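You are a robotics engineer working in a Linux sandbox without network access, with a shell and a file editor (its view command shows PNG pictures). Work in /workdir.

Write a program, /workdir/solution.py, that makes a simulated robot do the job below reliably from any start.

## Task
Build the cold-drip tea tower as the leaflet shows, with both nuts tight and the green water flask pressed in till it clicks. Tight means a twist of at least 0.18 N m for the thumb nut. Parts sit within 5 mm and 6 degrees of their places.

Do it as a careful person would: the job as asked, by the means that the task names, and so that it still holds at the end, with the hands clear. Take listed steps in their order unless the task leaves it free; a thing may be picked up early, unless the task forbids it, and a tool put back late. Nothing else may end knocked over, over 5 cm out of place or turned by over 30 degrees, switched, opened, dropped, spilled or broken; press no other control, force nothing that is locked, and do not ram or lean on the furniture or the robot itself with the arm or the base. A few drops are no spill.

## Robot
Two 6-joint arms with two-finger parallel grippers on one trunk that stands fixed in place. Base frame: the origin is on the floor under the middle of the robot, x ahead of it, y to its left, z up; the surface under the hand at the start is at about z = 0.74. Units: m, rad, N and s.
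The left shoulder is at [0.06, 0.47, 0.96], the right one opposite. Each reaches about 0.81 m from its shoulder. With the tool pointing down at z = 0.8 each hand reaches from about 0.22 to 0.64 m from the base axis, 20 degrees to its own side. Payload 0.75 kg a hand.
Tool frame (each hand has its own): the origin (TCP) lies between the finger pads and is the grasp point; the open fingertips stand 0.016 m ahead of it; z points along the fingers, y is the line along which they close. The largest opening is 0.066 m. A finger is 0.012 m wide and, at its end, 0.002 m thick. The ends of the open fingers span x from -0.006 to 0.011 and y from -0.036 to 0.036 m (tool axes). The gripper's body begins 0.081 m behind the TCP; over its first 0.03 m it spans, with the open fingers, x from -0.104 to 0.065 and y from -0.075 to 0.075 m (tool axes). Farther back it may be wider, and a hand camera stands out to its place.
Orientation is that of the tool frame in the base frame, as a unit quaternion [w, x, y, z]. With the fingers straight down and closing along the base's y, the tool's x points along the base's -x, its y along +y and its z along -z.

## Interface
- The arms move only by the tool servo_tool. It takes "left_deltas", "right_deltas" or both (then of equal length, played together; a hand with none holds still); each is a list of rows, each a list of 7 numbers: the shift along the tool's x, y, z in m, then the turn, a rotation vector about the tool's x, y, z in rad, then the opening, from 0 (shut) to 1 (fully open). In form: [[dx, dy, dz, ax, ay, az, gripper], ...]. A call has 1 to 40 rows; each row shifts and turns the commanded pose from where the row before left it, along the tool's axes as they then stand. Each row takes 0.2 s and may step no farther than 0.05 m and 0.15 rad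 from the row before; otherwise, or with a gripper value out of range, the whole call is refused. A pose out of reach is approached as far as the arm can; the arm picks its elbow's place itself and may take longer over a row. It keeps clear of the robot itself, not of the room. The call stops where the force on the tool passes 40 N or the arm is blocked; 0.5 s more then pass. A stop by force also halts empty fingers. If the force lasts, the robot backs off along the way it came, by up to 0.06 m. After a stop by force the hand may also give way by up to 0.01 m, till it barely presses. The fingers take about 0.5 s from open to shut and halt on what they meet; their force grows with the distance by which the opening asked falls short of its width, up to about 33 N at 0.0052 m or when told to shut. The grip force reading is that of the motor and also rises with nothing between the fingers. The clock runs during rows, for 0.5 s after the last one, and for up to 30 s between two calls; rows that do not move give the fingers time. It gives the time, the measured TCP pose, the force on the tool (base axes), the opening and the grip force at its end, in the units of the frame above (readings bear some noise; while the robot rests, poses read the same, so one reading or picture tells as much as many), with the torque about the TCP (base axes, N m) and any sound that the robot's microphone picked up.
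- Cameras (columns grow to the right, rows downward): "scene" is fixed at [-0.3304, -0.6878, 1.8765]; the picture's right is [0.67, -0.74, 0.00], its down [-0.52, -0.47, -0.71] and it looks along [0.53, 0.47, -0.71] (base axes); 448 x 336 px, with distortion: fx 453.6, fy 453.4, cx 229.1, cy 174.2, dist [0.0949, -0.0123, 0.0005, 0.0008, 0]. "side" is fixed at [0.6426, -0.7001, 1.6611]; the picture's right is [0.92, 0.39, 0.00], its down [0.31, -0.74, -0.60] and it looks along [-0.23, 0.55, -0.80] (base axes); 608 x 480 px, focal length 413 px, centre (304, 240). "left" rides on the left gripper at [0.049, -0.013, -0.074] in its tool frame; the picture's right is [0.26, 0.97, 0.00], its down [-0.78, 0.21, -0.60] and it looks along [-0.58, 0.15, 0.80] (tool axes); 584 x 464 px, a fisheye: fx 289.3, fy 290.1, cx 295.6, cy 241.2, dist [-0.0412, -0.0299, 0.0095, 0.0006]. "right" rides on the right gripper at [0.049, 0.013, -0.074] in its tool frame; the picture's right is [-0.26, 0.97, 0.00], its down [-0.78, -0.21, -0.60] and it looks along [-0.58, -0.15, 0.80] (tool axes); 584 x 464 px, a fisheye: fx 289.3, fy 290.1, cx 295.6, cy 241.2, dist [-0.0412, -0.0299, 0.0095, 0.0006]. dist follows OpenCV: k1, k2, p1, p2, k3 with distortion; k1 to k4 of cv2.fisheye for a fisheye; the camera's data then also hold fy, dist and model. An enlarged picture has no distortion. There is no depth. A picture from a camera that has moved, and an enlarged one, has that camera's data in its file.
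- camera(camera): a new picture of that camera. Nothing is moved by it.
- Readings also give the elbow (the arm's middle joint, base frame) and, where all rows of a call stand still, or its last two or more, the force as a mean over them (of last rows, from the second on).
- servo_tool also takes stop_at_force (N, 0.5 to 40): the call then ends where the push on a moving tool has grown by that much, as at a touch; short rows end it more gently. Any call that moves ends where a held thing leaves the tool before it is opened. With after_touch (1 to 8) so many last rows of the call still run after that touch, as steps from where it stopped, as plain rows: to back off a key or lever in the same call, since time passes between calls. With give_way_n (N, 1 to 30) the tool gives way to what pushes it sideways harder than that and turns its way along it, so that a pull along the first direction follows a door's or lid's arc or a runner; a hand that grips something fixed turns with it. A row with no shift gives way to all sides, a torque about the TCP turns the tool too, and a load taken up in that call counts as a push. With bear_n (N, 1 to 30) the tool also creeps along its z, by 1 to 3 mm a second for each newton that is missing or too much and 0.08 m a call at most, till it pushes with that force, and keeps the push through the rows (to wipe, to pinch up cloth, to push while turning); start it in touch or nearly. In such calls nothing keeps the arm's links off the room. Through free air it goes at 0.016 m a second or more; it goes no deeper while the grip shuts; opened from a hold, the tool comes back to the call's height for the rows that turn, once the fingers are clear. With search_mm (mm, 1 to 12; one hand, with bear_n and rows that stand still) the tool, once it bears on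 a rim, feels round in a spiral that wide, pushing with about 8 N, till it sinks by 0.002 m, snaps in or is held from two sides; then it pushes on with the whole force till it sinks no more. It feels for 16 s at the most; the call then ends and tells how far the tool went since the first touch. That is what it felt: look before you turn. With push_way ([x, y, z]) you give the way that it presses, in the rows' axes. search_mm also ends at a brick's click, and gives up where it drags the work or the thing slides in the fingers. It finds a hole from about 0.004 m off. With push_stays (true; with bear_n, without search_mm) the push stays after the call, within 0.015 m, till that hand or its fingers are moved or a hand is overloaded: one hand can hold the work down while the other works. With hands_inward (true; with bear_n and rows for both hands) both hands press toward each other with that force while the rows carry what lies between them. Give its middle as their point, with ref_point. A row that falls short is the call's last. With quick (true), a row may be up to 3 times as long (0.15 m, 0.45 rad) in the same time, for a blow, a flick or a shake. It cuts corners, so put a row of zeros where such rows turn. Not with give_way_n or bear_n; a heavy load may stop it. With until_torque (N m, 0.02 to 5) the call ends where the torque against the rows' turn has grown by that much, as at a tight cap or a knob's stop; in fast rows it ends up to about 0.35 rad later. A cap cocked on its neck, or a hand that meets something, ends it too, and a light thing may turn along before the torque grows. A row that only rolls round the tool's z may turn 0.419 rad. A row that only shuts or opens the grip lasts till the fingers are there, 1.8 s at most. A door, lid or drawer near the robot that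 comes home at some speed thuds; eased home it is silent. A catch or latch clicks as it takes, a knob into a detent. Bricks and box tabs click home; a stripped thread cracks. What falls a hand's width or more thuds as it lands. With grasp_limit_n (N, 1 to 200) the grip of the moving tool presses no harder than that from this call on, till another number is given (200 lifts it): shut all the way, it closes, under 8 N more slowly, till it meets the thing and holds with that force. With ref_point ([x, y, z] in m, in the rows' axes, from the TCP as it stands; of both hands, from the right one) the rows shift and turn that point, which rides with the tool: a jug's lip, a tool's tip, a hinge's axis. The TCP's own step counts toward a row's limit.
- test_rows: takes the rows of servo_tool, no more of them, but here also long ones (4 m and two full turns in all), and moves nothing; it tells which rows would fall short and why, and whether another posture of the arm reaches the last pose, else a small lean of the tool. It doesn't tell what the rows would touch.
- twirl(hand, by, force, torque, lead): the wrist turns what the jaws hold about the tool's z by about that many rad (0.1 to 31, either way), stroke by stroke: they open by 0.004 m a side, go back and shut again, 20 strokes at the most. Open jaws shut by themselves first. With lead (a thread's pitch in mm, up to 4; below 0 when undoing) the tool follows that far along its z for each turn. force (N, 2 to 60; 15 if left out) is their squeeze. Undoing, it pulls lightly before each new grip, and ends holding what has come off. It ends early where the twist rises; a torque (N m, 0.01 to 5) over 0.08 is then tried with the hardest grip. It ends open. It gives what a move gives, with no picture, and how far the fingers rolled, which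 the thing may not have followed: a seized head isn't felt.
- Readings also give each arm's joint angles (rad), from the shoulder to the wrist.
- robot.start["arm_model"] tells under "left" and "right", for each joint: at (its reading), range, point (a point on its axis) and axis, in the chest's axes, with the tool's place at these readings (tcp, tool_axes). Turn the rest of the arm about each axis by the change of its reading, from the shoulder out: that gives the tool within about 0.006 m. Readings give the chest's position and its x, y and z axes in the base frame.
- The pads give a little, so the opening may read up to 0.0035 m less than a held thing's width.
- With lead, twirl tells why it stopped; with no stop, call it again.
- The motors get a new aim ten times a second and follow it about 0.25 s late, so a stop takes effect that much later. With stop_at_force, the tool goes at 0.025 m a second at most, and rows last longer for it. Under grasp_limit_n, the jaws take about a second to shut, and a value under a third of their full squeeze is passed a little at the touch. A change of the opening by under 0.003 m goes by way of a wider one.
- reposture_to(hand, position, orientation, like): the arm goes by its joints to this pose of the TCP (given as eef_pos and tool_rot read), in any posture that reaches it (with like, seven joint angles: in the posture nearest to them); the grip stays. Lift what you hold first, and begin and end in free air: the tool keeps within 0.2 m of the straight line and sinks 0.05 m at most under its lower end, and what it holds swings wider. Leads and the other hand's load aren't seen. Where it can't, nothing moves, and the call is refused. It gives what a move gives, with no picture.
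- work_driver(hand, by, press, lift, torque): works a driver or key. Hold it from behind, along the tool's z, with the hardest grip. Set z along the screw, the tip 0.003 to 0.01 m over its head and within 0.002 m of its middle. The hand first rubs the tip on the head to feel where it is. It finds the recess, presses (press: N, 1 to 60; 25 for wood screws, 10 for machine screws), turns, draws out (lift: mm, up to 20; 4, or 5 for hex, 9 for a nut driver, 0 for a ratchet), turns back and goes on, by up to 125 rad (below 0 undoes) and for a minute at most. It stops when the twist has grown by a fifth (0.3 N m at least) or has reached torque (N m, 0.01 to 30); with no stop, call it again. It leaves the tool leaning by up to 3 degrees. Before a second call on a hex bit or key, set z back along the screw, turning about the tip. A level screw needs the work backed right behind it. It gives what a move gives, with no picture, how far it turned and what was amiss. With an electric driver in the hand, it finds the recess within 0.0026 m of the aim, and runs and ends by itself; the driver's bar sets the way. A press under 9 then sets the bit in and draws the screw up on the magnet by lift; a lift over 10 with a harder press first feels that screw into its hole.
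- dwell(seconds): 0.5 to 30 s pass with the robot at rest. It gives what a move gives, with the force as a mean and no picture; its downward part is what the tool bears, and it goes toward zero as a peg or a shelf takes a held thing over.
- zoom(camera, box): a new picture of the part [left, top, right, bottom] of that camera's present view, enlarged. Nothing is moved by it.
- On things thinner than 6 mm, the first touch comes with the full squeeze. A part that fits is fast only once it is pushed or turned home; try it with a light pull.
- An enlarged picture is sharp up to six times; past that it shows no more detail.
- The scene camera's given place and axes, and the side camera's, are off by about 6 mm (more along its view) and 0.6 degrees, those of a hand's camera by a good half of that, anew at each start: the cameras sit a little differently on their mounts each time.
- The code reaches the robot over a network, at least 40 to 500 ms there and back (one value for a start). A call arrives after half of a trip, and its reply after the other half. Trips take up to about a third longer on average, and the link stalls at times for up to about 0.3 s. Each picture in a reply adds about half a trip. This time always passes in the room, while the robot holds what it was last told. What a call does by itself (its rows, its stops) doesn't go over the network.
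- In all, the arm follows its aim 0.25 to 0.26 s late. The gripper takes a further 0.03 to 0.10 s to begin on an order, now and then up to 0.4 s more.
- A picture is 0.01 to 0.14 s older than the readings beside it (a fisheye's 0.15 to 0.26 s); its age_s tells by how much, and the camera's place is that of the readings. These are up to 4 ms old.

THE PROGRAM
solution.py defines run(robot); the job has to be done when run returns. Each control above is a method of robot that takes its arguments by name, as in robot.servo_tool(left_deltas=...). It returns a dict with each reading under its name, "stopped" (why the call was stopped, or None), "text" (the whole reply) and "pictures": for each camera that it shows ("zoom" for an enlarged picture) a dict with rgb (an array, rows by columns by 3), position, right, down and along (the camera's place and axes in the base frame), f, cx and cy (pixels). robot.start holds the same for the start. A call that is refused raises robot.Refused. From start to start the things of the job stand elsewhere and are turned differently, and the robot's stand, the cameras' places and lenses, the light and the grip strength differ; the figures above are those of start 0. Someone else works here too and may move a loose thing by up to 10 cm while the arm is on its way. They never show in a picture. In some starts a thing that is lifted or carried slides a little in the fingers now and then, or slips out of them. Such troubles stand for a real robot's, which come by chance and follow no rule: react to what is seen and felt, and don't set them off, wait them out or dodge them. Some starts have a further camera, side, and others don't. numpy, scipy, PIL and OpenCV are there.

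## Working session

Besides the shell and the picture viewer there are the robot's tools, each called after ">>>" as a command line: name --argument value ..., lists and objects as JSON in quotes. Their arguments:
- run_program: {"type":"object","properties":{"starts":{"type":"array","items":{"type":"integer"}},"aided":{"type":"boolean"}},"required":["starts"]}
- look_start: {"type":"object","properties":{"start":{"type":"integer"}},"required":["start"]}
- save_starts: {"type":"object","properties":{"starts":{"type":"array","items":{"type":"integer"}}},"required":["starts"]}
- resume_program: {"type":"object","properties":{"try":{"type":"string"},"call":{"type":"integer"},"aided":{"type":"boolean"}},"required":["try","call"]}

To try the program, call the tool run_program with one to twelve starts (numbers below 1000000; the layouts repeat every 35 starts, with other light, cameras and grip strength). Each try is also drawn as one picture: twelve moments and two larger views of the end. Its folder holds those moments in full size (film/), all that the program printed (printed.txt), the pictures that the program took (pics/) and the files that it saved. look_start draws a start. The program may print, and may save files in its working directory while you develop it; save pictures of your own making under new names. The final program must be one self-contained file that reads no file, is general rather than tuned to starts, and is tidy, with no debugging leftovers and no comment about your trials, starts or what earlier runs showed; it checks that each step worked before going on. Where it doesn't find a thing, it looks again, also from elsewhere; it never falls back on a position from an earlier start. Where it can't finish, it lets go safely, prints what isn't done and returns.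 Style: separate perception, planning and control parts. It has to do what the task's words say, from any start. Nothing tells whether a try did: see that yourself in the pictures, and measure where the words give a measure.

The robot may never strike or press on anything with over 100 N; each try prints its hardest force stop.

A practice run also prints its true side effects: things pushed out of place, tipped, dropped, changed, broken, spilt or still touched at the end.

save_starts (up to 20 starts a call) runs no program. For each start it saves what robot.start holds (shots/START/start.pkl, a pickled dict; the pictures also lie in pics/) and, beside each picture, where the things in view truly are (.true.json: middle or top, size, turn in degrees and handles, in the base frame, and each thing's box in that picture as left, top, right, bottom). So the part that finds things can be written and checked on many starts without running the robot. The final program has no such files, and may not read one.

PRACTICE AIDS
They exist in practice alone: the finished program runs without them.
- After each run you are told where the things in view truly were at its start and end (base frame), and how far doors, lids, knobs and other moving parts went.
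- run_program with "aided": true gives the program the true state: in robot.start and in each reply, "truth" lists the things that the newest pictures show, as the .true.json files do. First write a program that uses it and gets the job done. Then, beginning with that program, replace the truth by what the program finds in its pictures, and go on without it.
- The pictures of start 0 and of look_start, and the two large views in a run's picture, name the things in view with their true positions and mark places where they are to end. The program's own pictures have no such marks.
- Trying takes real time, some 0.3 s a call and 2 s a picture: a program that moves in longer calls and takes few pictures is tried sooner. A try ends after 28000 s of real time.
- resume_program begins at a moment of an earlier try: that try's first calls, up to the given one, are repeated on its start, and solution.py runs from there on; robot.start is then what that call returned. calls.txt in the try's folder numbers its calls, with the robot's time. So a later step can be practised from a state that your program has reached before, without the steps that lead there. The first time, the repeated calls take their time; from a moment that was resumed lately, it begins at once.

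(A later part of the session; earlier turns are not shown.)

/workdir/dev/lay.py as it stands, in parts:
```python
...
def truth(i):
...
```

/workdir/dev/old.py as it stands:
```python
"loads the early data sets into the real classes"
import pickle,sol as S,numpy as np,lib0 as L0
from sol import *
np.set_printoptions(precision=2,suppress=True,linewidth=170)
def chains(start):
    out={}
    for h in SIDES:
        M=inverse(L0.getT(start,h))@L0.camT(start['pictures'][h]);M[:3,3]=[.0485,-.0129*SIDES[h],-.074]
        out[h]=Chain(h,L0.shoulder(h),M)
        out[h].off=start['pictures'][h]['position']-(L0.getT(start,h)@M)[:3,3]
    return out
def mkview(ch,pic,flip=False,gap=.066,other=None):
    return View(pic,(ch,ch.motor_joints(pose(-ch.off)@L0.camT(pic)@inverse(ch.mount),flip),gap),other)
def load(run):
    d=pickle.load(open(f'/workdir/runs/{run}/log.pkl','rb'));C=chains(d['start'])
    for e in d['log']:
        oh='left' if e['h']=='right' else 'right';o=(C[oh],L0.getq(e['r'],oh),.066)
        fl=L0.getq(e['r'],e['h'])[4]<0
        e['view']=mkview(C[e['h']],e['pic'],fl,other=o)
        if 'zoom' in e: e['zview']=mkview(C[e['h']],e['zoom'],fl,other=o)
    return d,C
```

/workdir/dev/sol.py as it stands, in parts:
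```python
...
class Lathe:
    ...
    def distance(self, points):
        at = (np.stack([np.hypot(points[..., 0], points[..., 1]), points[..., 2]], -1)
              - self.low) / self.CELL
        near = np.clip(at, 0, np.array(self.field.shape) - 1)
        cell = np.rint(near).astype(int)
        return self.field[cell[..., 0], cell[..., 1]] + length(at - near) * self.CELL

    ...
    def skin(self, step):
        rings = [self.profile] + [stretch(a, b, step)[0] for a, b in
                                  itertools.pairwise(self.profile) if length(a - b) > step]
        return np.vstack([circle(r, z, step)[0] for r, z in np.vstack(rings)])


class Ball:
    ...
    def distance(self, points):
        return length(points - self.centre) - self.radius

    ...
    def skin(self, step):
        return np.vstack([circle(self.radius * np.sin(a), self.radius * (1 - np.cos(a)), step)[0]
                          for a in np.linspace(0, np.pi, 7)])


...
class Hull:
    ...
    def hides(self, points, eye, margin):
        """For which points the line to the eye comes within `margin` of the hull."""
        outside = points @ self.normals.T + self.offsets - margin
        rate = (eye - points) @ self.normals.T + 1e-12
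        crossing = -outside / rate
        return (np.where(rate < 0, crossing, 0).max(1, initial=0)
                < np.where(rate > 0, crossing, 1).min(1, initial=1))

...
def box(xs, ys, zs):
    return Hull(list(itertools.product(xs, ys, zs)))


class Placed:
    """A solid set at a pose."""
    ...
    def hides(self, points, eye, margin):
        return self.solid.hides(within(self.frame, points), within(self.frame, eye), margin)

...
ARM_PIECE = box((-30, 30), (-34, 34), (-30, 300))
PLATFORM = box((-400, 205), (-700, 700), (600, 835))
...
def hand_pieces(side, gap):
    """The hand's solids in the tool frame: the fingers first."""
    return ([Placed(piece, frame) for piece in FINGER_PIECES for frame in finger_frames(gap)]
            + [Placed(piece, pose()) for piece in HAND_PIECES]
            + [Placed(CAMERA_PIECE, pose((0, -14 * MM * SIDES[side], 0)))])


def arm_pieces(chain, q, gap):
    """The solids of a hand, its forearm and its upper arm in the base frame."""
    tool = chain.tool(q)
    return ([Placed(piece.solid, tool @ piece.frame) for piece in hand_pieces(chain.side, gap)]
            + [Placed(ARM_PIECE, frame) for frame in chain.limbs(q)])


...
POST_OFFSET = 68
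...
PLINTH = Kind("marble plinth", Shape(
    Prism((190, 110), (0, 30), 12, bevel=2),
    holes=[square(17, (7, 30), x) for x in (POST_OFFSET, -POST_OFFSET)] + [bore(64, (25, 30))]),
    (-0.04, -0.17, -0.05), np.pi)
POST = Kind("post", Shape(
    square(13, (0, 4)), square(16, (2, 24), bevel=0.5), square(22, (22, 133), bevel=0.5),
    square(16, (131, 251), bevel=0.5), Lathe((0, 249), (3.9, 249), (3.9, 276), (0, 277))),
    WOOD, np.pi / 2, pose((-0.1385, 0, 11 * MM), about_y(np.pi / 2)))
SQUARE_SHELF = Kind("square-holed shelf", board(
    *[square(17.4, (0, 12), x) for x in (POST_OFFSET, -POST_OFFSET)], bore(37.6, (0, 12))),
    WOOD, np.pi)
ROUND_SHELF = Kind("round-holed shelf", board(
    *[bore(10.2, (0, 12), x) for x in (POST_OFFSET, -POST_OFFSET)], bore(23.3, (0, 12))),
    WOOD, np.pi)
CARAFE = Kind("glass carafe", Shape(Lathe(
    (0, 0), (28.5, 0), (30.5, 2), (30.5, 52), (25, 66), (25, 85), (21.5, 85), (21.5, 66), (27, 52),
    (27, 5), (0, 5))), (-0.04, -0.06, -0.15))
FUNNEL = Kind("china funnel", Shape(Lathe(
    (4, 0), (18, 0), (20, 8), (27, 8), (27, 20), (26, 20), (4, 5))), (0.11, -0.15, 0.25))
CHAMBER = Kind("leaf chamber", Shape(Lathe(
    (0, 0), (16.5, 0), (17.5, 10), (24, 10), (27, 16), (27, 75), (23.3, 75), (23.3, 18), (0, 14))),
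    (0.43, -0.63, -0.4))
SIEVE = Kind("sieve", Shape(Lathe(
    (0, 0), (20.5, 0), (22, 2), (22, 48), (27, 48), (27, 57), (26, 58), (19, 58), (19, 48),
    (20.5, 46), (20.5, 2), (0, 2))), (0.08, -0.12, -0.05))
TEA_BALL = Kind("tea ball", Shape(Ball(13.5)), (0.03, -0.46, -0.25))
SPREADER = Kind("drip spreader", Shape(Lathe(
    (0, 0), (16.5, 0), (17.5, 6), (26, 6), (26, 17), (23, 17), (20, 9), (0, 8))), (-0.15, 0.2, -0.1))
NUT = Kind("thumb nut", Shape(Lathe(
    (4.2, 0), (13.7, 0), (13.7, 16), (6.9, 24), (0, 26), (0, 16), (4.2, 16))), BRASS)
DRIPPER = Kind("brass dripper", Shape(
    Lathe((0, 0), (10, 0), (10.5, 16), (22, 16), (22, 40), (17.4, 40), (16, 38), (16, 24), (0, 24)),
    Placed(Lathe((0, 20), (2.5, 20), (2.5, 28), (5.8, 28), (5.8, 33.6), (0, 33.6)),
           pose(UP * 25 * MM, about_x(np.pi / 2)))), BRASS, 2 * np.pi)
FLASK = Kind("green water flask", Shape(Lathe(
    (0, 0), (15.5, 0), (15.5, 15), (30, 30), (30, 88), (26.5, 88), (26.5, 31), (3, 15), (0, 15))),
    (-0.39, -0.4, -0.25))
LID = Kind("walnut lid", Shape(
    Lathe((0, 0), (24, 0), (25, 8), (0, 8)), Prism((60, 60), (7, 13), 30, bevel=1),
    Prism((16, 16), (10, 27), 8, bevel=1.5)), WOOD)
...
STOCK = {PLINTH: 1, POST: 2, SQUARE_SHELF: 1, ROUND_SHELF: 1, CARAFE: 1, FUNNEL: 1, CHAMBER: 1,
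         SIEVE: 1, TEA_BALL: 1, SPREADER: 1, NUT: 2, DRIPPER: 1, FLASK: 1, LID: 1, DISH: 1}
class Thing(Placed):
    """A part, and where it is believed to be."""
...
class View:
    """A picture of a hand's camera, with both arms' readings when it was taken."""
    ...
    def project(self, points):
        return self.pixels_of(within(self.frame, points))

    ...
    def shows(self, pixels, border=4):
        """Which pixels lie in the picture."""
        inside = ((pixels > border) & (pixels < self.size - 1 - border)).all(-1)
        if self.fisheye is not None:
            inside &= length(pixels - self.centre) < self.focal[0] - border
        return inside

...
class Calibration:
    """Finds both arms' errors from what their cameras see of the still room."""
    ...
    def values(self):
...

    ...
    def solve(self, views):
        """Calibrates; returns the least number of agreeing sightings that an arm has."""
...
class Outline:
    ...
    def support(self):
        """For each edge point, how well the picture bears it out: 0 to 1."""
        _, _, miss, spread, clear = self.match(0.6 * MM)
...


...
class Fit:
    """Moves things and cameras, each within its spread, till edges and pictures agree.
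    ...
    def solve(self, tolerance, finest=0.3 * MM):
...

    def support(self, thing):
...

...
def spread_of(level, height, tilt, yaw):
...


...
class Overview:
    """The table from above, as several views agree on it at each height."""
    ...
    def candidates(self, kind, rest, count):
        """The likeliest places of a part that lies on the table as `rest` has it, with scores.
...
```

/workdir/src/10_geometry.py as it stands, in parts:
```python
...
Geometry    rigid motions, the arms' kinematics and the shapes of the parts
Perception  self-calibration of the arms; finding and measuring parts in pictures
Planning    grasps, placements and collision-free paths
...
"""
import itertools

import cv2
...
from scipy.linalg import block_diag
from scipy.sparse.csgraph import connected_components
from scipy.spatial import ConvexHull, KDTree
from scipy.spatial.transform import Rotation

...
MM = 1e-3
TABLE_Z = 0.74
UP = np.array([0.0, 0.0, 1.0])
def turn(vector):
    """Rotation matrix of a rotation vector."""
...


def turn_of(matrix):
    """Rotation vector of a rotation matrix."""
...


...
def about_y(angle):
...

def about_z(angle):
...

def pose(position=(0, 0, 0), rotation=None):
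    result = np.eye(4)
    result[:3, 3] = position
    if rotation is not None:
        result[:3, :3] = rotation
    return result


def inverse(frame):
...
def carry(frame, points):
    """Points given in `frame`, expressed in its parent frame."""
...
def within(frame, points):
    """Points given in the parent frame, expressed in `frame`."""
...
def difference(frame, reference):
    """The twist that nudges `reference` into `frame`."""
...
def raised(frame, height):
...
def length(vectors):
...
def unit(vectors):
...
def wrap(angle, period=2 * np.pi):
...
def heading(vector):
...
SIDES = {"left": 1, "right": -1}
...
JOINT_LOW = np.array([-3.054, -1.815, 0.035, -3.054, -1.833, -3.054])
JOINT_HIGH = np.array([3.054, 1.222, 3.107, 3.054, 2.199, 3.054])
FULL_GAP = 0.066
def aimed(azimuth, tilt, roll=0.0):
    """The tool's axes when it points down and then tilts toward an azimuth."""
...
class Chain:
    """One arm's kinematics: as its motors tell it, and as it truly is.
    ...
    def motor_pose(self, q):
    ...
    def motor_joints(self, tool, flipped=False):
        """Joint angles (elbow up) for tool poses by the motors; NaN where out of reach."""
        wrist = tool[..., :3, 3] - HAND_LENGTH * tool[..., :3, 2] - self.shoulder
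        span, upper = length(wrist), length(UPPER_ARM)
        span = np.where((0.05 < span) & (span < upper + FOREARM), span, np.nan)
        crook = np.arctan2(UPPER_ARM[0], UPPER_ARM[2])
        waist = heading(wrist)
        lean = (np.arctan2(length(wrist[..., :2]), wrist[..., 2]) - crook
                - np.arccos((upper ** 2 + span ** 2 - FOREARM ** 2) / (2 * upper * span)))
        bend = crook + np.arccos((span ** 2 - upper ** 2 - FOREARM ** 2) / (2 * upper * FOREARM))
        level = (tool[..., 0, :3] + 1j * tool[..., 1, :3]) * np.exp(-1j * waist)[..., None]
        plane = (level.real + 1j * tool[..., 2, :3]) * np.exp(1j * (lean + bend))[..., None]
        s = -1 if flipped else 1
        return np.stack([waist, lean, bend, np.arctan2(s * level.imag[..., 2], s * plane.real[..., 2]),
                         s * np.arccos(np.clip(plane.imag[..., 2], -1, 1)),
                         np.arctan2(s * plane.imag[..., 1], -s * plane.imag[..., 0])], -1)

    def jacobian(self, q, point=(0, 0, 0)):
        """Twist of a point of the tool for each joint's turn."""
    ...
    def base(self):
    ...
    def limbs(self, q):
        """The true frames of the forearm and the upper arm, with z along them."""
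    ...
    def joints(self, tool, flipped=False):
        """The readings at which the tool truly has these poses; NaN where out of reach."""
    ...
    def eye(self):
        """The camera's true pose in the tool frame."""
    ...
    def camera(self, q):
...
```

View /tmp/a.png

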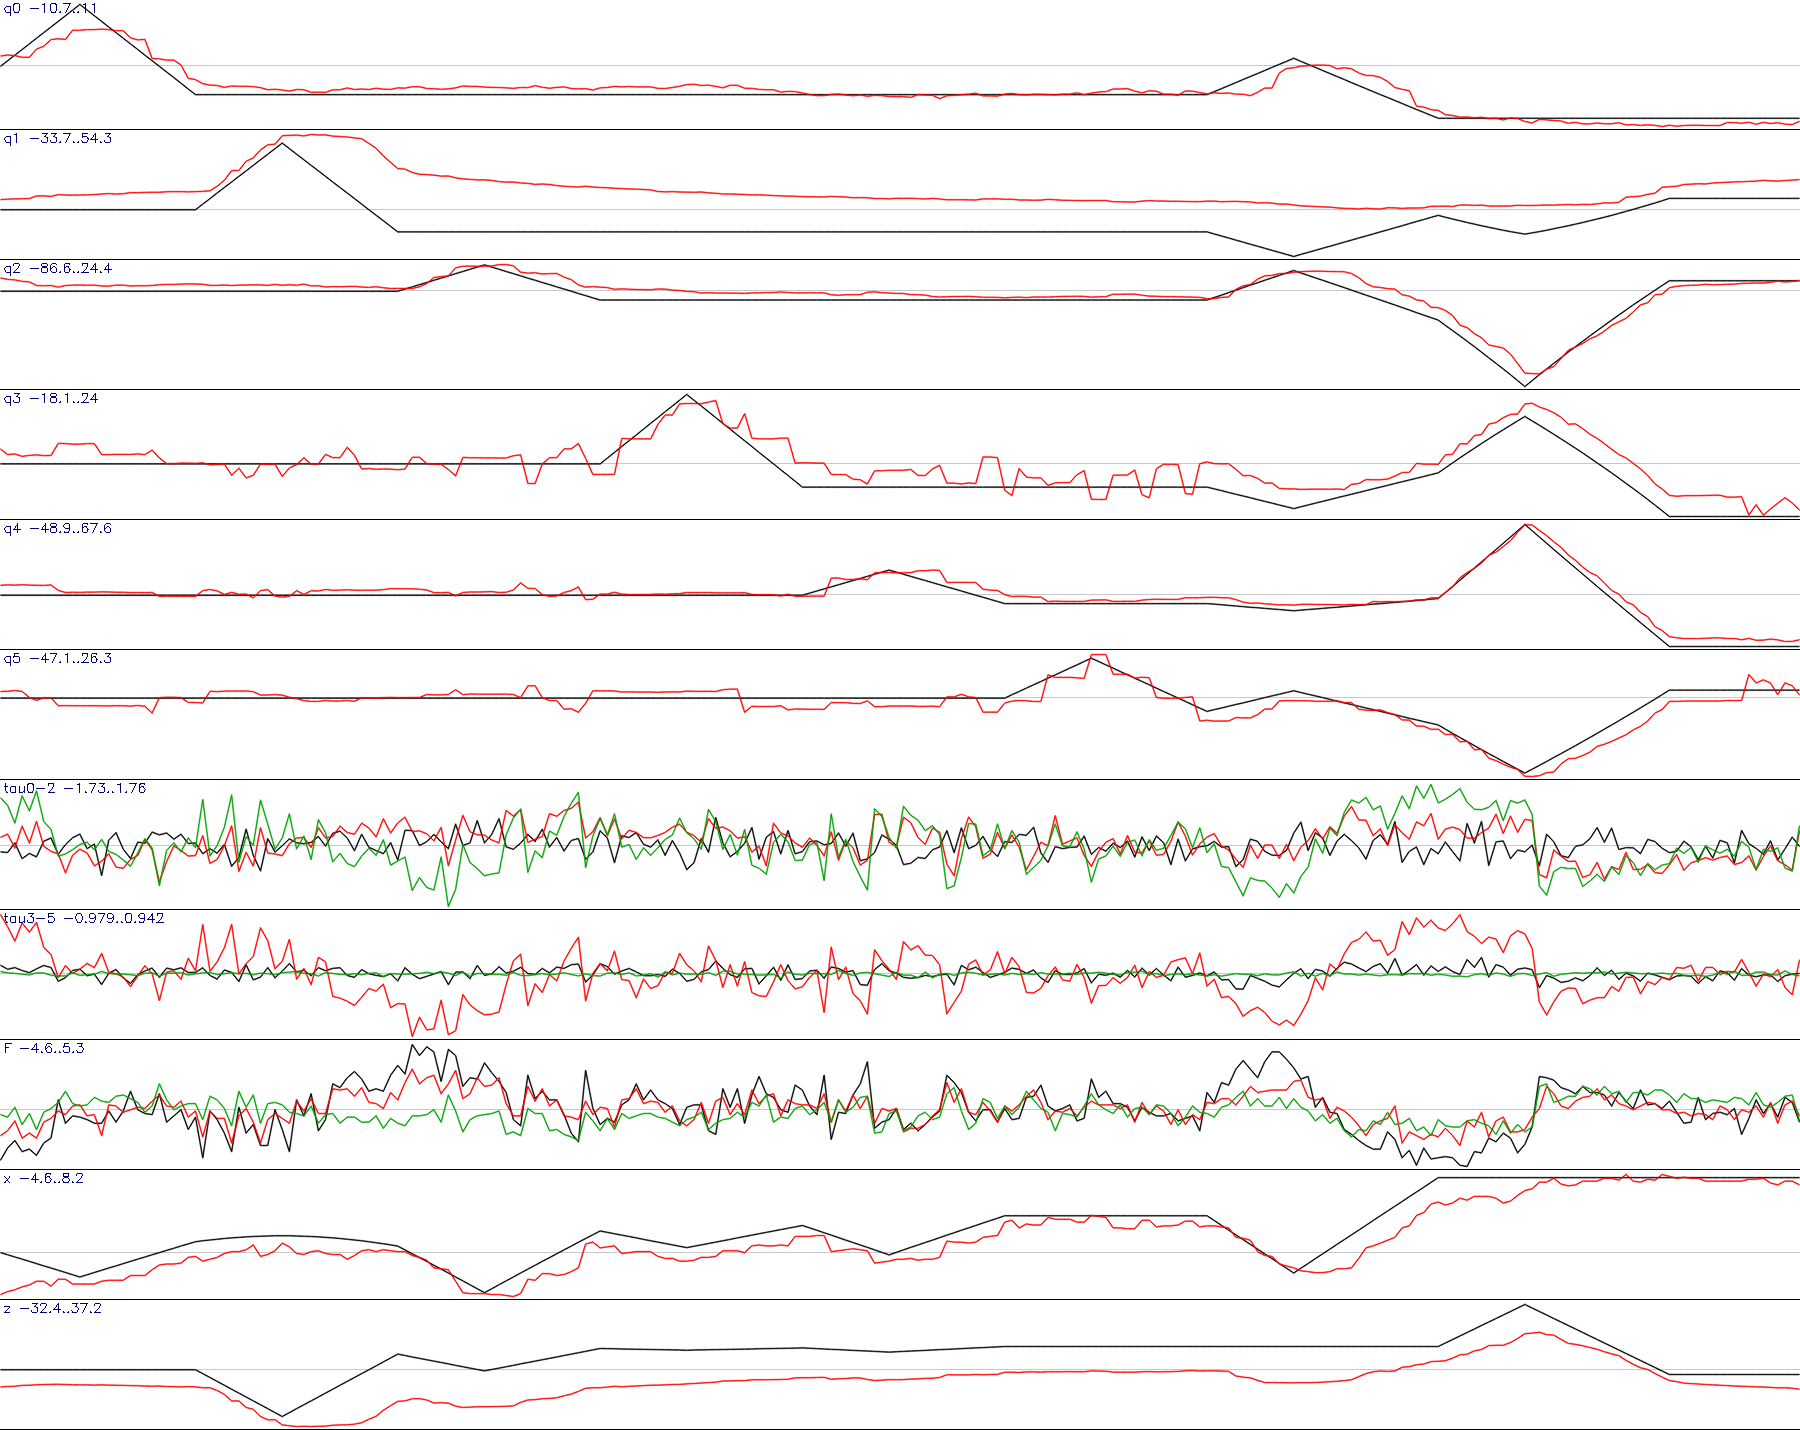

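```bash
cd /workdir && cat > src/40_scene.py <<'E'
# ======================================================================================
# Perception: what stands where
# ======================================================================================

TABLE_AREA = np.array([[0.2, -0.72], [0.9, 0.66]])
ON_TABLE = spread_of(10 * MM, 0.1 * MM, 0.001, 0.2)
ON_TOWER = spread_of(1 * MM, 0.5 * MM, 0.006, 0.01)
IN_HAND = spread_of(3 * MM, 3 * MM, 0.04, 0.03)
CAMERA_PLAY = spread_of(1 * MM, 1 * MM, 0.003, 0.003)


def best_views(thing, views, count):
    def worth(view):
        shown = view.shows(view.project(carry(thing.frame, thing.solid.skin))).mean()
        return shown / length(view.eye - thing.middle)
    return [view for view in sorted(views, key=worth)[-count:] if worth(view) > 0]


def gap_between(first, second):
    return second.distance(carry(first.frame, first.solid.skin)).min()


class Scene:
    """The parts found so far, and the leaflet, which is in the arms' way."""

    def __init__(self, chains):
        self.calibration = Calibration(chains)
        self.things, self.built = [], []
        self.furniture = [Placed(PLATFORM, pose()),
                          Placed(box((200, 1000), (-800, 800), (700, 840)), pose())]

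    def all_of(self, kind):
        return [thing for thing in self.things if thing.kind is kind]

    def missing(self):
        return [kind for kind, count in STOCK.items() for _ in range(count - len(self.all_of(kind)))]

    def take_stock(self, views):
        """Calibrates the arms and finds the parts, both from the same views."""
        self.calibration.solve(views)
        for _ in range(2):
            if self.missing() and self.search(views, *TABLE_AREA):
                spreads = dict.fromkeys(self.things, ON_TABLE)
                Fit(self.things, views, self.things, spreads, self.calibration).solve(2 * MM)
        self.furniture[1:] = [self._leaflet(self.calibration.landmarks)]

    def search(self, views, low, high):
        """Looks for the missing parts in an area of the table; returns those it finds."""
        overview, found = Overview(views, low, high), []
        guesses = [guess for kind in dict.fromkeys(self.missing())
                   for guess in overview.candidates(kind, kind.rest, 3 * STOCK[kind])]
        for score, thing in sorted(guesses, key=lambda guess: -guess[0]):
            if (score > 0.15 and thing.kind in self.missing()
                    and all(min(gap_between(thing, other), gap_between(other, thing)) > -0.5 * MM
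                            for other in self.things)
                    and self.confirm(thing, best_views(thing, views, 6))):
                self.things.append(thing)
                found.append(thing)
        return found

    def confirm(self, thing, views):
        """Measures a part on the table anew; tells whether it is there."""
        before = thing.frame
        share, points = Fit([thing], views, self.things, {thing: ON_TABLE}).solve(2.5 * MM).support(thing)
        if share < 0.5 or points < 20:
            thing.frame = before
        return thing.frame is not before

    def measure_at_tower(self, thing, views):
        """Measures a part at the tower against what is built; tells how well it shows."""
        others = [other for other in self.built if other is not thing]
        spreads = {thing: IN_HAND, **dict.fromkeys(others[1:], ON_TOWER),
                   **dict.fromkeys(views, CAMERA_PLAY)}
        Fit([thing], views, self.things, {thing: IN_HAND}).solve(3 * MM, 1 * MM)
        return Fit([thing] + others, views, self.things, spreads).solve(1.2 * MM).support(thing)[0]

    @staticmethod
    def _leaflet(landmarks):
        """A block behind the leaning plane on which most of the high landmarks lie."""
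        points = landmarks[(np.abs(landmarks - [0.8, 0.1, 0.92]) < [0.25, 0.6, 0.13]).all(1)]
        if len(points) < 20:
            return Placed(box((680, 1000), (-150, 500), (740, 1040)), pose())
        trios = points[np.random.default_rng(0).integers(len(points), size=(200, 3))]
        normals = unit(np.cross(trios[:, 1] - trios[:, 0], trios[:, 2] - trios[:, 0]))
        close = np.abs(((points - trios[:, :1]) * normals[:, None]).sum(2)) < 4 * MM
        points = points[close[(close.sum(1) * (length(normals) > 0.9)).argmax()]]
        normal = np.linalg.svd(points - points.mean(0), full_matrices=False)[2][2]
        normal *= np.sign(normal[0])
        across = unit(np.cross(UP, normal))
        frame = pose(points.mean(0), np.c_[normal, across, np.cross(normal, across)])
        local = within(frame, points) / MM
        return Placed(box((-2, 150), (local[:, 1].min() - 25, local[:, 1].max() + 25),
                          (-300, local[:, 2].max() + 25)), frame)


E
cat > src/50_plan.py <<'E'
# ======================================================================================
# Planning: the leaflet's steps and the ways to hold each part
# ======================================================================================

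class Setback(Exception):
    """Something did not go as planned; the step has to be tried again."""


class Step(NamedTuple):
    """A part goes onto a `support`: its foot comes `height` mm above the support's foot
    and `aside` mm along the plinth from the middle, after `depth` mm of sliding in."""

    kind: Kind
    support: Kind
    height: float
    depth: float
    aside: float = 0


STEPS = (
    Step(POST, PLINTH, 8, 22, POST_OFFSET),
    Step(POST, PLINTH, 8, 22, -POST_OFFSET),
    Step(CARAFE, PLINTH, 25, 5),
    Step(FUNNEL, CARAFE, 77, 8),
    Step(SQUARE_SHELF, POST, 133, 144),
    Step(CHAMBER, SQUARE_SHELF, 2, 10),
    Step(SIEVE, CHAMBER, 27, 48),
    Step(TEA_BALL, SIEVE, 53, 5),
    Step(SPREADER, SIEVE, 52, 6),
    Step(ROUND_SHELF, POST, 251, 26),
    Step(NUT, POST, 274, 3, POST_OFFSET),
    Step(NUT, POST, 274, 3, -POST_OFFSET),
    Step(DRIPPER, ROUND_SHELF, -4, 16),
    Step(FLASK, DRIPPER, 25, 15),
    Step(LID, FLASK, 81, 7))


class Grasp(NamedTuple):
    """The tool's pose in a part's frame, the width held, and how much it is disliked."""

    frame: np.ndarray
    width: float
    cost: float


def grasps(width, spots, tilts, azimuths=(0,), pad=9):
    """Grasps with the point `pad` mm ahead of the TCP at each (x, z, cost) of a part."""
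    return [Grasp(pose(np.array([x, 0, z]) * MM, aimed(np.radians(azimuth), np.radians(tilt)))
                  @ pose(np.array([-3, 0, -pad]) * MM), width * MM, cost)
            for x, z, cost in spots for tilt in tilts for azimuth in azimuths]


ANY_TILT = range(-90, 91, 10)
STEEP_TILT = range(-50, 51, 10)
GRASPS = {
    POST: grasps(22, [(0, 112, 0), (0, 85, 0.3), (0, 60, 0.8)], range(-130, 131, 10)),
    CARAFE: grasps(50, [(0, 77, 0)], ANY_TILT),
    FUNNEL: grasps(54, [(0, 14, 0)], ANY_TILT),
    SQUARE_SHELF: grasps(56, [(-x, 10, 0) for x in (60, 68, 76)], (30, 40, 45, 50, 55), pad=11),
    CHAMBER: grasps(54, [(0, 58, 0)], ANY_TILT),
    SIEVE: grasps(54, [(0, 56, 0)], ANY_TILT, pad=11),
    TEA_BALL: grasps(27, [(0, 14, 0)], STEEP_TILT, pad=11),
    SPREADER: grasps(52, [(0, 14, 0)], ANY_TILT, pad=11),
    ROUND_SHELF: grasps(56, [(-x, 10, x / 60) for x in (0, 20, 40, 60, 76)], STEEP_TILT, pad=11),
    NUT: grasps(27.5, [(0, 11, 0)], ANY_TILT, pad=11),
    DRIPPER: grasps(44, [(0, 31, 0)], ANY_TILT, [a + b for a in (90, 270) for b in range(-45, 46, 15)]),
    FLASK: grasps(60, [(0, 68, 0)], ANY_TILT),
    LID: grasps(16, [(0, 23, 0)], STEEP_TILT, pad=11)}


def opening_for(width):
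    return min(width + 20 * MM, FULL_GAP)


def lookalikes(kind, frame):
    """The poses in which a part looks the same as in `frame`."""
    angles = np.arange(0, 2 * np.pi - 0.01, kind.period or np.pi / 12)
    return frame @ np.array([pose(rotation=about_z(angle)) for angle in angles])


# ======================================================================================
# Planning: room for the arms
# ======================================================================================

def strain(q):
    """How awkward postures are for fine work; infinite where they are unfit for it."""
    room = np.concatenate([np.minimum(q - JOINT_LOW, JOINT_HIGH - q) - 0.05,
                           (q[..., 2:3] - 0.45) / 2, (np.abs(q[..., 4:5]) - 0.22) / 2], -1)
    cost = np.exp(-room / 0.12).sum(-1) + 0.06 * (q[..., [3, 5]] ** 2).sum(-1) + 0.3 * (q[..., 4] < 0)
    return np.where((room > 0).all(-1), cost, np.inf)


@functools.cache
def skin_of(solid, step):
    return solid.skin(step)


class Clearance:
    """Tells how much room one arm, and what it holds, has to spare among obstacles."""

    PLENTY = 30 * MM

    def __init__(self, chain, gap, obstacles, load=None):
        self.chain, self.obstacles = chain, list(obstacles)
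        self.middles = np.array([obstacle.middle for obstacle in self.obstacles])
        self.reaches = np.array([obstacle.solid.reach for obstacle in self.obstacles])
        skins = [carry(piece.frame, skin_of(piece.solid, (7 if k < 4 else 12) * MM))
                 for k, piece in enumerate(hand_pieces(chain.side, gap))]
        self.hand = np.vstack(skins)
        self.margins = np.interp(self.hand[:, 2], [-0.16, -0.08, 0], np.array([10, 4, 0.5]) * MM)
        if load is not None:
            self.hand = np.vstack([self.hand, carry(load.frame, load.solid.skin)])
            self.margins = np.r_[self.margins, np.zeros(len(load.solid.skin))]
        self.limb = skin_of(ARM_PIECE, 24 * MM)
        self.margins = np.r_[self.margins, np.full(len(self.limb), 12 * MM)]

    def at(self, q):
        points = np.vstack([carry(self.chain.tool(q), self.hand),
                            carry(self.chain.limbs(q)[0], self.limb)])
        room = min(self.PLENTY, (points[:, 2] - TABLE_Z - self.margins).min())
        near = cdist(self.middles, points) < self.reaches[:, None] + self.PLENTY
        for k in np.flatnonzero(near.any(1)):
            room = min(room, (self.obstacles[k].distance(points[near[k]]) - self.margins[near[k]]).min())
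        return room

    def path(self, start, goal):
        """Postures that lead from `start` to `goal` with room to spare."""
        ends = np.array([start, goal])
        allowed = np.array([self.at(start), self.at(goal)]) - 2 * MM

        def travel(a, b):
            return length((b - a) * [0.6, 0.6, 0.45, 0.15, 0.2, 0.1])

        def free(a, b, room):
            count = int(travel(a, b) / 0.02) + 2
            shares = np.linspace(0, 1, count)[np.argsort((np.arange(count) * 0.618 + 0.5) % 1)]
            return all(self.at(q) >= min(room, *(allowed + 0.15 * travel(ends, q)))
                       for q in a + shares[:, None] * (b - a))

        for room, count in ((20 * MM, 60), (12 * MM, 250)):
            stops = self._detours(start, goal, count)
            stops = np.vstack([ends] + [q for q in stops if self.at(q) >= room])
            cost, checked = travel(stops[:, None], stops) + 0.03, set()
            for _ in range(6 * count):
                total, previous = dijkstra(cost, indices=1, return_predecessors=True)
                if np.isinf(total[0]):
                    break
                route = [0]
                while route[-1] != 1:
                    route.append(previous[route[-1]])
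                for a, b in itertools.pairwise(route):
                    if (a, b) not in checked and not free(stops[a], stops[b], room):
                        cost[a, b] = cost[b, a] = 0
                        break
                    checked.add((a, b))
                else:
                    return stops[route[1:]]
        raise Setback(f"the {self.chain.side} arm has no free path")

    def _detours(self, start, goal, count):
        """Postures above and behind both ends, and scattered between them."""
        random, stops = np.random.default_rng(count), []
        for q in (start, goal):
            tool = self.chain.tool(q)
            stops += [self.chain.joints(raised(tool, up) @ pose((0, 0, -back)), q[4] < 0)
                      for up in (0, 0.04, 0.1, 0.2) for back in (0, 0.05, 0.12) if up or back]
        between = start + np.clip(random.uniform(-0.2, 1.2, (count, 1)), 0, 1) * (goal - start)
        stops = np.vstack([stops, between + random.normal([0, -0.3, 0.1, 0, 0, 0], 0.3, (count, 6))])
        return stops[((stops > JOINT_LOW + 0.08) & (stops < JOINT_HIGH - 0.08)).all(1)
                     & (stops[:, 2] > 0.5) & (np.abs(stops[:, 4]) > 0.25) & (stops[:, 1] > -0.9)]


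# ======================================================================================
# Planning: taking, setting down and watching
# ======================================================================================

class Stance(NamedTuple):
    """How an arm holds a part where it stands; it comes and goes by `rise` straight above."""

    cost: float
    side: str
    grasp: Grasp
    part: np.ndarray
    flipped: bool
    rise: float

    @property
    def tool(self):
        return self.part @ self.grasp.frame


class Planner:
    def __init__(self, scene, chains):
        self.scene, self.chains = scene, chains

    def obstacles(self, *left_out):
        return self.scene.furniture + [thing for thing in self.scene.things if thing not in left_out]

    def seat(self, step):
        """The pose in which a step's part belongs, on the parts as they now stand."""
        plinth = self.scene.built[0].frame
        yaw = wrap(heading(plinth[:3, 0]) + np.pi / 2, np.pi) - np.pi / 2
        place = carry(pose(plinth[:3, 3], about_z(yaw)), np.array([step.aside, 0, step.height]) * MM)
        spots = np.array([carry(thing.frame, UP * step.height * MM) for thing in self.scene.built
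                          if thing.kind is step.support])
        if step.support is POST and not step.aside:
            place, yaw = spots.mean(0), yaw + wrap(heading(spots[1] - spots[0]) - yaw, np.pi)
        elif step.support is not PLINTH:
            place = spots[length((spots - place)[:, :2]).argmin()]
        return pose(place, about_z(yaw))

    def stances(self, side, thing, grasp, frame, rise):
        """The stances within an arm's reach for a part at `frame`, the easiest first."""
        parts = lookalikes(thing.kind, frame)
        tools = parts @ grasp.frame
        usable = (np.abs(tools[:, 2, 1]) < 0.14) & (tools[:, 2, 2] < 0.4)
        column = np.array([raised(tools[usable], height) for height in (0, rise / 2, rise)])
        found = [Stance(cost, side, grasp, part, flipped, rise) for flipped in (False, True)
                 for cost, part in zip(strain(self.chains[side].joints(column, flipped)).max(0),
                                       parts[usable]) if cost < np.inf]
        return sorted(found, key=lambda stance: stance.cost)

    def roomy(self, thing, stances):
        """The best of these stances, now with the cost of its crampedness; None if none fits."""
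        best = None
        if stances:
            chain = self.chains[stances[0].side]
            clearance = Clearance(chain, opening_for(stances[0].grasp.width), self.obstacles(thing))
        for stance in stances:
            if best and stance.cost > best.cost - 0.3:
                break
            room = np.inf
            for height in np.linspace(0, stance.rise, 2 + int(stance.rise / 0.03)):
                if room > 0:
                    q = chain.joints(raised(stance.tool, height), stance.flipped)
                    room = min(room, clearance.at(q))
            cost = stance.cost + np.exp(-room / (4 * MM))
            if room > 0 and (not best or cost < best.cost):
                best = stance._replace(cost=cost)
        return best

    @staticmethod
    def rise_over(thing, grasp, frame):
        """How far the hand must rise for its fingertips to be well above the part."""
        top = carry(frame, thing.solid.skin)[:, 2].max()
        return top - min(carry(frame @ grasp.frame, (3 * MM, 0, 9 * MM))[2], top) + 40 * MM

    def options(self, thing, frame, depth=0.0):
        """For each arm and grasp, the stances in reach for a part at `frame`."""
        return {(side, k): self.stances(side, thing, grasp, frame,
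                                        depth + 25 * MM if depth else self.rise_over(thing, grasp, frame))
                for side in self.chains for k, grasp in enumerate(GRASPS[thing.kind])}

    def carry_between(self, thing, sources, targets, known):
        """The cheapest pair of stances with one grasp, and its cost."""
        def checked(stances):
            if id(stances) not in known:
                known[id(stances)] = stances, self.roomy(thing, stances)
            return known[id(stances)][1]

        def least(key):
            return sources[key][0].cost + targets[key][0].cost + sources[key][0].grasp.cost

        best, tries = (np.inf, None, None), 0
        for key in sorted((key for key in sources if sources[key] and targets[key]), key=least):
            if least(key) > best[0] or tries > 8:
                break
            if (put := checked(targets[key])) and (take := checked(sources[key])):
                tries += 1
                if take.cost + put.cost + take.grasp.cost < best[0]:
                    best = take.cost + put.cost + take.grasp.cost, take, put
        return best

    def transfer(self, thing, step):
        """The next move of a part: stances to take and to put it, and whether that fits it.

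        Where no arm can both take and fit it with ease, it is first set down elsewhere.
        """
        known = {}
        sources = self.options(thing, thing.frame)
        targets = self.options(thing, self.seat(step), step.depth * MM)
        cost, take, put = self.carry_between(thing, sources, targets, known)
        best, found = (cost - 3.0, take, put, True), 0
        for spot in self.free_spots(thing) if cost > 5.0 else ():
            between = self.options(thing, spot)
            onward = self.carry_between(thing, between, targets, known)[0]
            if onward < best[0]:
                cost, take, put = self.carry_between(thing, sources, between, known)
                found += cost < np.inf
                if onward + cost / 2 < best[0]:
                    best = onward + cost / 2, take, put, False
            if found >= 12:
                break
        if best[1] is None:
            raise Setback("no arm can take it")
        return best[1:]

    def free_spots(self, thing):
        """Poses on the table, clear of everything, where a part may be set down for a while."""
        kind, random = thing.kind, np.random.default_rng(0)
        guesses = random.uniform([0.27, -0.3, -np.pi], [0.52, 0.3, np.pi], (900 if kind.period else 150, 3))
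        obstacles, count = self.obstacles(thing), 0
        for x, y, yaw in guesses[np.argsort(length(guesses[:, :2] - [0.35, 0]))]:
            spot = Thing(kind, pose((x, y, TABLE_Z), about_z(yaw)) @ kind.rest)
            if (count < 150 and carry(spot.frame, kind.shape.skin)[:, 0].min() > 0.25
                    and all(gap_between(spot, other) > 20 * MM for other in obstacles)):
                count += 1
                yield spot.frame

    def viewpoint(self, side, gap, spots, obstacles, away_from=None):
        """A posture from which an arm's camera sees the spots well; None if there is none.

        It looks from another direction than the camera at `away_from` does.
        """
        chain, middle, random = self.chains[side], spots.mean(0), np.random.default_rng(1)
        nearest = 0.15 + 0.8 * length(spots - middle).max()
        low, high = [-np.pi, 0.15, nearest, -np.pi, -0.3], [np.pi, 1.1, nearest + 0.2, np.pi, 0.4]
        guesses = random.uniform(low, high, (4000, 5))
        angles = np.c_[guesses[:, 0], np.pi / 2 + guesses[:, 1], guesses[:, 3]]
        looks = Rotation.from_euler("ZYZ", angles)
        cameras = np.tile(pose(), (len(guesses), 1, 1))
        cameras[:, :3, 3] = middle - looks.apply(UP) * guesses[:, 2:3]
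        cameras[:, :3, :3] = (looks * Rotation.from_euler("X", -guesses[:, 4:])).as_matrix()
        postures = chain.joints(cameras @ inverse(chain.eye()))
        cost = strain(postures) + 8 * (guesses[:, 2] - nearest) + 2 * (guesses[:, 1] - 0.55) ** 2
        if away_from is not None:
            cost += 2 * np.cos(guesses[:, 0] - heading(middle - away_from)) ** 2
        clearance, best = Clearance(chain, gap, obstacles), (np.inf, None)
        for k in np.argsort(cost)[:250]:
            if cost[k] >= best[0]:
                break
            if clearance.at(postures[k]) >= 25 * MM:
                hidden = unit(within(cameras[k], spots))[:, 2] < 0.75
                for screen in obstacles + arm_pieces(chain, postures[k], gap)[:2]:
                    hidden |= screen.hides(spots, cameras[k, :3, 3], 0)
                if cost[k] + 4 * hidden.mean() < best[0]:
                    best = cost[k] + 4 * hidden.mean(), postures[k]
        return best[1]


E
cat > src/60_control.py <<'E'
# ======================================================================================
# Control: one arm
# ======================================================================================

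class Arm:
    """Moves one arm by its readings.

    The joints are soft and stick, so the tool trails its command by some millimetres. Fine
    moves therefore come from above, in small shifts that are corrected one by one.
    """

    FRICTION = np.array([2, 16, 6, 3, 4, 3]) * 1e-3
    STRAIGHT_WRIST = 0.15

    def __init__(self, robot, side):
        self.robot, self.side = robot, side
        self.signs = np.array([-1, 1, 1, -1, 1, -1]) if side == "left" else np.ones(6)
        start, picture = robot.start, robot.start["pictures"][side]
        self.command = self._pose_read(start)
        mount = inverse(self.command) @ self._camera_read(picture)
        mount[:3, 3] = 0.0485, -0.0129 * SIDES[side], -0.074
        self.picture_offset = picture["position"] - carry(self.command, mount[:3, 3])
        self.chain = Chain(side, (0.06, 0.47 * SIDES[side], 0.96), mount)
        self.sag = np.array([0, 12, 4, 0, 3, 0]) * 1e-3
        self.opening, self.load, self.heard = 1.0, None, []
        self.last_way = np.zeros(3)
        self._read(start)

    # ---- readings

    def _pose_read(self, reply):
        rotation = Rotation.from_quat(np.roll(reply[f"{self.side}_tool_rot"], -1))
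        return pose(reply[f"{self.side}_eef_pos"], rotation.as_matrix())

    @staticmethod
    def _camera_read(picture):
        axes = np.c_[picture["right"], picture["down"], picture["along"]]
        return pose(picture["position"], Rotation.from_matrix(axes).as_matrix())

    def _read(self, reply):
        """Takes a reply's readings; the tool's position refines the rounded joint angles."""
        q = np.delete(reply[f"{self.side}_joint angles"], 2) * self.signs
        weights = np.repeat([6.0, 0.6], 3)
        slopes = self.chain.jacobian(q) * weights[:, None]
        miss = difference(self._pose_read(reply), self.chain.motor_pose(q)) * weights
        self.q = q + np.linalg.solve(slopes.T @ slopes + np.eye(6), slopes.T @ miss)
        self.gap = reply[f"{self.side}_finger_gap"]
        self.force = np.array(reply.get(f"{self.side}_mean force", reply[f"{self.side}_force"]))
        self.moment = np.array(reply[f"{self.side}_moment"])

    @property
    def tool(self):
        return self.chain.tool(self.q)

    @property
    def state(self):
        return self.chain, self.q, self.gap

    def look(self, other):
        picture = self.robot.camera(camera=self.side)["pictures"][self.side]
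        tool = pose(-self.picture_offset) @ self._camera_read(picture) @ inverse(self.chain.mount)
        q = self.chain.motor_joints(tool, self.q[4] < 0)
        self.q = self.q if np.isnan(q).any() else self.q + wrap(q - self.q)
        return View(picture, self.state, other.state)

    # ---- commands

    def send(self, poses, pace=0.03, rest=0, **options):
        """Leads the command through these poses, at most `pace` a row, and then rests."""
        rows = []
        for goal in poses:
            axes, way = self.command[:3, :3], goal[:3, 3] - self.command[:3, 3]
            swing = turn_of(axes.T @ goal[:3, :3])
            count = int(max(length(way) / pace, length(swing) / min(0.14, 5 * pace))) + 1
            rows += [[*way @ axes @ turn(swing * k / count) / count, *swing / count, self.opening]
                     for k in range(count)]
            self.command = goal
        rows = np.array(rows + [[0] * 6 + [self.opening]] * rest, float).tolist()
        for first in range(0, len(rows), 40):
            reply = self.robot.servo_tool(**{f"{self.side}_deltas": rows[first:first + 40]}, **options)
            self._read(reply)
            if reply["stopped"] or "out of reach" in reply["text"]:
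                self.command = self.chain.motor_pose(self.q - self.sag)
                raise Setback(f"the {self.side} arm stopped: {reply['stopped'] or 'out of reach'}")

    def _reposture(self, q):
        goal = self.chain.motor_pose(q)
        orientation = np.roll(Rotation.from_matrix(goal[:3, :3]).as_quat(), 1)
        try:
            self._read(self.robot.reposture_to(
                hand=self.side, position=goal[:3, 3].tolist(), orientation=orientation.tolist(),
                like=np.insert(q * self.signs, 2, 0).tolist()))
        except self.robot.Refused as refusal:
            raise Setback(f"the {self.side} arm can't change its posture: {refusal}") from None
        self.command = goal

    def travel(self, path, pace=0.04, rest=0):
        """Goes through the postures by the joints; a straight wrist is passed by reposturing."""
        aims = []
        for start, end in itertools.pairwise([self.q, *path]):
            lead = self.FRICTION * np.tanh((end - start) / 0.01) - self.sag
            stops = [self.chain.motor_pose(q) for q in np.linspace(start, end, 9)]
            twists = np.array([difference(b, a) for a, b in itertools.pairwise(stops)])
            count = 8.3 * max(length(twists[:, :3]).max() / pace,
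                              length(twists[:, 3:]).max() / min(0.14, 5 * pace))
            aims += list(np.linspace(start, end, int(count) + 2)[1:] + lead)
        poses, previous, skipped = [], self.q, False
        for q in np.clip(aims, JOINT_LOW + 0.02, JOINT_HIGH - 0.02):
            if abs(q[4]) < self.STRAIGHT_WRIST:
                skipped = True
                continue
            if skipped or q[4] * previous[4] < 0:
                self.send(poses, pace)
                self._reposture(q)
                poses = []
            else:
                poses.append(self.chain.motor_pose(q))
            previous, skipped = q, False
        self.send(poses, pace, rest)
        self.last_way = np.array([0, 0, -np.sign(end[1] - start[1])])

    def shift(self, way, pace=0.02, rest=0):
        self.send([pose(way @ self.chain.base()[:3, :3]) @ self.command], pace, rest)

    def set_gap(self, gap, force=200):
        self.opening = float(np.clip(gap / FULL_GAP, 0, 1))
        self.send([], rest=2, grasp_limit_n=force)

    # ---- fine moves

    def miss(self, goal, point):
        """The shift of a point of the tool, and the turn, that are left to the goal."""
        return difference(goal @ pose(point), self.tool @ pose(point))

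    def square_up(self, goal, point, tolerance=0.012):
        """Turns the tool about one of its points till it is turned as the goal is."""
        for _ in range(5):
            swing = self.miss(goal, point)[3:]
            if length(swing) < tolerance:
                break
            local = pose(rotation=turn(swing @ self.tool[:3, :3]))
            self.send([self.command @ pose(point) @ local @ pose(-np.asarray(point))], 0.02)

    def lower(self, goal, point, tolerance, stride=8 * MM, give=6 * MM):
        """Brings a point of the tool down to where it is at the goal, keeping it plumb above.

        It sinks only while it is within `tolerance` of the plumb line, and gives up where
        the command has run `give` ahead of it. Returns the height that is left.
        """
        axes = about_z(self.q[0])
        slack = 2 * self.FRICTION[1] * length(self.tool[:3, 3] - self.chain.shoulder)
        ahead, moved = -slack * (self.last_way[2] > 0), np.ones(3)
        for _ in range(25 + int(4 * abs(self.miss(goal, point)[2]) / stride)):
            miss = self.miss(goal, point)[:3] @ axes
            off = np.abs(miss[:2]) > 0.7 * tolerance
            if ahead > give or (miss[2] > -1 * MM and not off.any()):
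                break
            way = np.sign(miss[:2])
            extra = np.where(way * self.last_way[:2] < 0, 1.4 * MM,
                             0.5 * MM * (moved[:2] * way < 0.15 * MM))
            step = np.r_[np.where(off, 0.8 * miss[:2] + way * extra, 0.4 * miss[:2]), 0]
            if miss[2] < -1 * MM and length(miss[:2]) < 1.5 * tolerance:
                step[2] = max(miss[2], -stride) + min(ahead, 0) / 2
                self.last_way[2] = -1
            self.last_way[:2][off] = way[off]
            self.shift(axes @ step)
            moved = miss - self.miss(goal, point)[:3] @ axes
            ahead = max(ahead + moved[2] - step[2], min(ahead, 0))
        return -self.miss(goal, point)[2]

    def slide(self, way, pace=0.015, rest=0):
        """Moves the tool straight by `way`, or as far as the arm reaches."""
        goals = np.array([pose(share * way) @ self.tool for share in np.linspace(0, 1, 4)[1:]])
        path = self.chain.joints(goals, self.q[4] < 0)
        path = path[(path[:, 2] > 0.35) & (np.abs(path - self.q).max(1) < 1.5)]
        if len(path):
            self.travel(path, pace, rest)


E
python - <<'E'
s=open('/workdir/src/10_geometry.py').read()
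s=s.replace("import itertools\n","import functools\nimport itertools\nfrom typing import NamedTuple\n").replace("import connected_components","import connected_components, dijkstra").replace("from scipy.spatial.transform","from scipy.spatial.distance import cdist\nfrom scipy.spatial.transform")
open('/workdir/src/10_geometry.py','w').write(s)
E
cat > dev/offline.py <<'E'
"plans all steps on the saved layouts"
from old import *
import lay,time,sys
def scene_of(i):
    C=chains(pickle.load(open('/workdir/shots/0/start.pkl','rb')));sc=Scene(C.values())
    for t in lay.truth(i):
        k=[k for k in STOCK if k.name in t['name']][0];yaw=np.radians(t['yaw']+(90 if k is POST else 0))
        th=Thing(k,pose([*t['centre'][:2],.74],about_z(yaw))@k.rest@pose([0,.006*(k is DRIPPER),0]));sc.things.append(th)
    p=sc.all_of(PLINTH)[0];sc.built=[p];x,y=p.frame[:2,3]
    sc.furniture[1:]=[Placed(box((0,150),(-210,210),(0,300)),pose([max(.69,x+.16),y+.27,.74],about_y(.48)))]
    return sc,C
def desc(P,s):
    T=s.tool;q=P.chains[s.side].joints(T,s.flipped)
    return f"{s.cost:.1f} t{np.degrees(np.arccos(-T[2,2]))*(1 if T[2,0]<=0 else -1):.0f}{'F' if s.flipped else ''}"
if __name__=='__main__':
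  for i in map(int,sys.argv[1:]):
    sc,C=scene_of(i);P=Planner(sc,C);out=[];t0=time.time()
    if sc.missing(): print('missing',[k.name for k in sc.missing()])
    for st in STEPS:
        c=[t for t in sc.all_of(st.kind) if t not in sc.built]
        if not c: c=[Thing(st.kind,pose([.4,-.6,.74]))];sc.things+=c
        th=c[0];s=st.kind.name.split()[-1][:4]+':'
        for k in range(3):
            try: a,b,fin=P.transfer(th,st)
            except Setback as e: s+='FAIL';break
            s+=f'[{a.side[0]} {desc(P,a)}>{desc(P,b)}]';th.frame=b.part
            if fin: break
        th.frame=P.seat(st);sc.built.append(th);out.append(s)
        if st.kind is TEA_BALL: th.frame=raised(th.frame,-.051)
        if st.kind is NUT: th.frame=raised(th.frame,-.011)
    print(i,f'{time.time()-t0:.0f}s',*out,flush=True)
E
./p dev/offline.py 18 14 0 6
```

```text
18 21s post:[l 0.6 t0>1.1 t90F] post:[l 0.5 t0>0.6 t90F] cara:[l 0.2 t-60>0.5 t-60] funn:[l 0.4 t-40>0.9 t-40] shel:FAIL cham:[l 0.3 t-60>0.4 t-60] siev:[l 0.1 t-60>0.6 t-60] ball:FAIL spre:[r 0.3 t-40>0.7 t-40] shel:[r 1.3 t50F>0.3 t50] nut:[r 0.8 t30>0.1 t30] nut:[l 0.8 t30>0.1 t30] drip:[r 0.2 t-50>0.7 t-50] flas:[r 0.5 t50>0.2 t50] lid:[r 0.5 t50>0.3 t50]
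14 25s post:[l 0.6 t0>0.6 t0][r 0.9 t20>0.7 t-70] post:[l 0.6 t0>0.5 t90F] cara:[l 0.3 t-60>0.6 t-60] funn:[l 0.8 t50F>0.6 t50] shel:[r 1.0 t30>1.0 t30][l 1.1 t55F>0.7 t55] cham:[l 0.2 t-60>0.4 t-60] siev:[l 0.3 t-60>0.7 t-60] ball:[l 0.7 t40>1.1 t40] spre:[r 0.2 t0>0.2 t0][l 0.8 t50>0.6 t50] shel:[r 0.8 t10>0.6 t10][l 1.2 t50F>1.2 t50] nut:[r 1.0 t50>0.4 t50] nut:[l 0.9 t40>0.2 t40] drip:[r 0.1 t0>0.1 t0][l 0.5 t50>0.6 t50] flas:[r 0.9 t80F>0.9 t80] lid:FAIL
0 18s post:[l 0.8 t10>0.7 t10][l 0.9 t-10>1.5 t80] post:[l 0.6 t-10>0.6 t80F] cara:[l 0.2 t-60>0.9 t-60] funn:[l 0.8 t50>1.0 t50] shel:[r 1.3 t40>0.9 t40] cham:[l 0.1 t-60>0.8 t-60] siev:[l 0.1 t-60>0.8 t-60] ball:[r 0.6 t30>0.8 t30] spre:[r 0.3 t-40>0.6 t-40] shel:FAIL nut:[r 1.0 t30>0.1 t30] nut:[l 0.9 t40>0.2 t40] drip:[r 0.3 t-40>0.8 t-40] flas:[r 0.1 t-60>0.4 t-60] lid:[r 0.2 t-50>0.6 t-50]
6 26s post:[r 1.5 t-40>1.0 t-40][r 0.7 t0>0.6 t90F] post:[l 0.9 t10>0.7 t10][r 0.9 t20>0.4 t-70] cara:[l 0.5 t30>0.3 t30][r 0.2 t-60>0.5 t-60] funn:[l 0.6 t10>0.4 t10][r 0.8 t50>0.6 t50] shel:FAIL cham:[l 0.1 t10>0.1 t10][r 0.2 t-50>0.5 t-50] siev:[r 0.8 t40>0.4 t40] ball:[r 0.6 t30>0.9 t30] spre:[r 0.3 t-40>0.7 t-40] shel:[r 1.5 t50F>0.5 t50] nut:[r 0.8 t30>0.1 t30] nut:[r 1.0 t50F>0.3 t50] drip:[r 0.5 t-50>0.7 t-50] flas:[r 0.4 t50>0.2 t50] lid:[r 0.5 t50>0.2 t50]
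```

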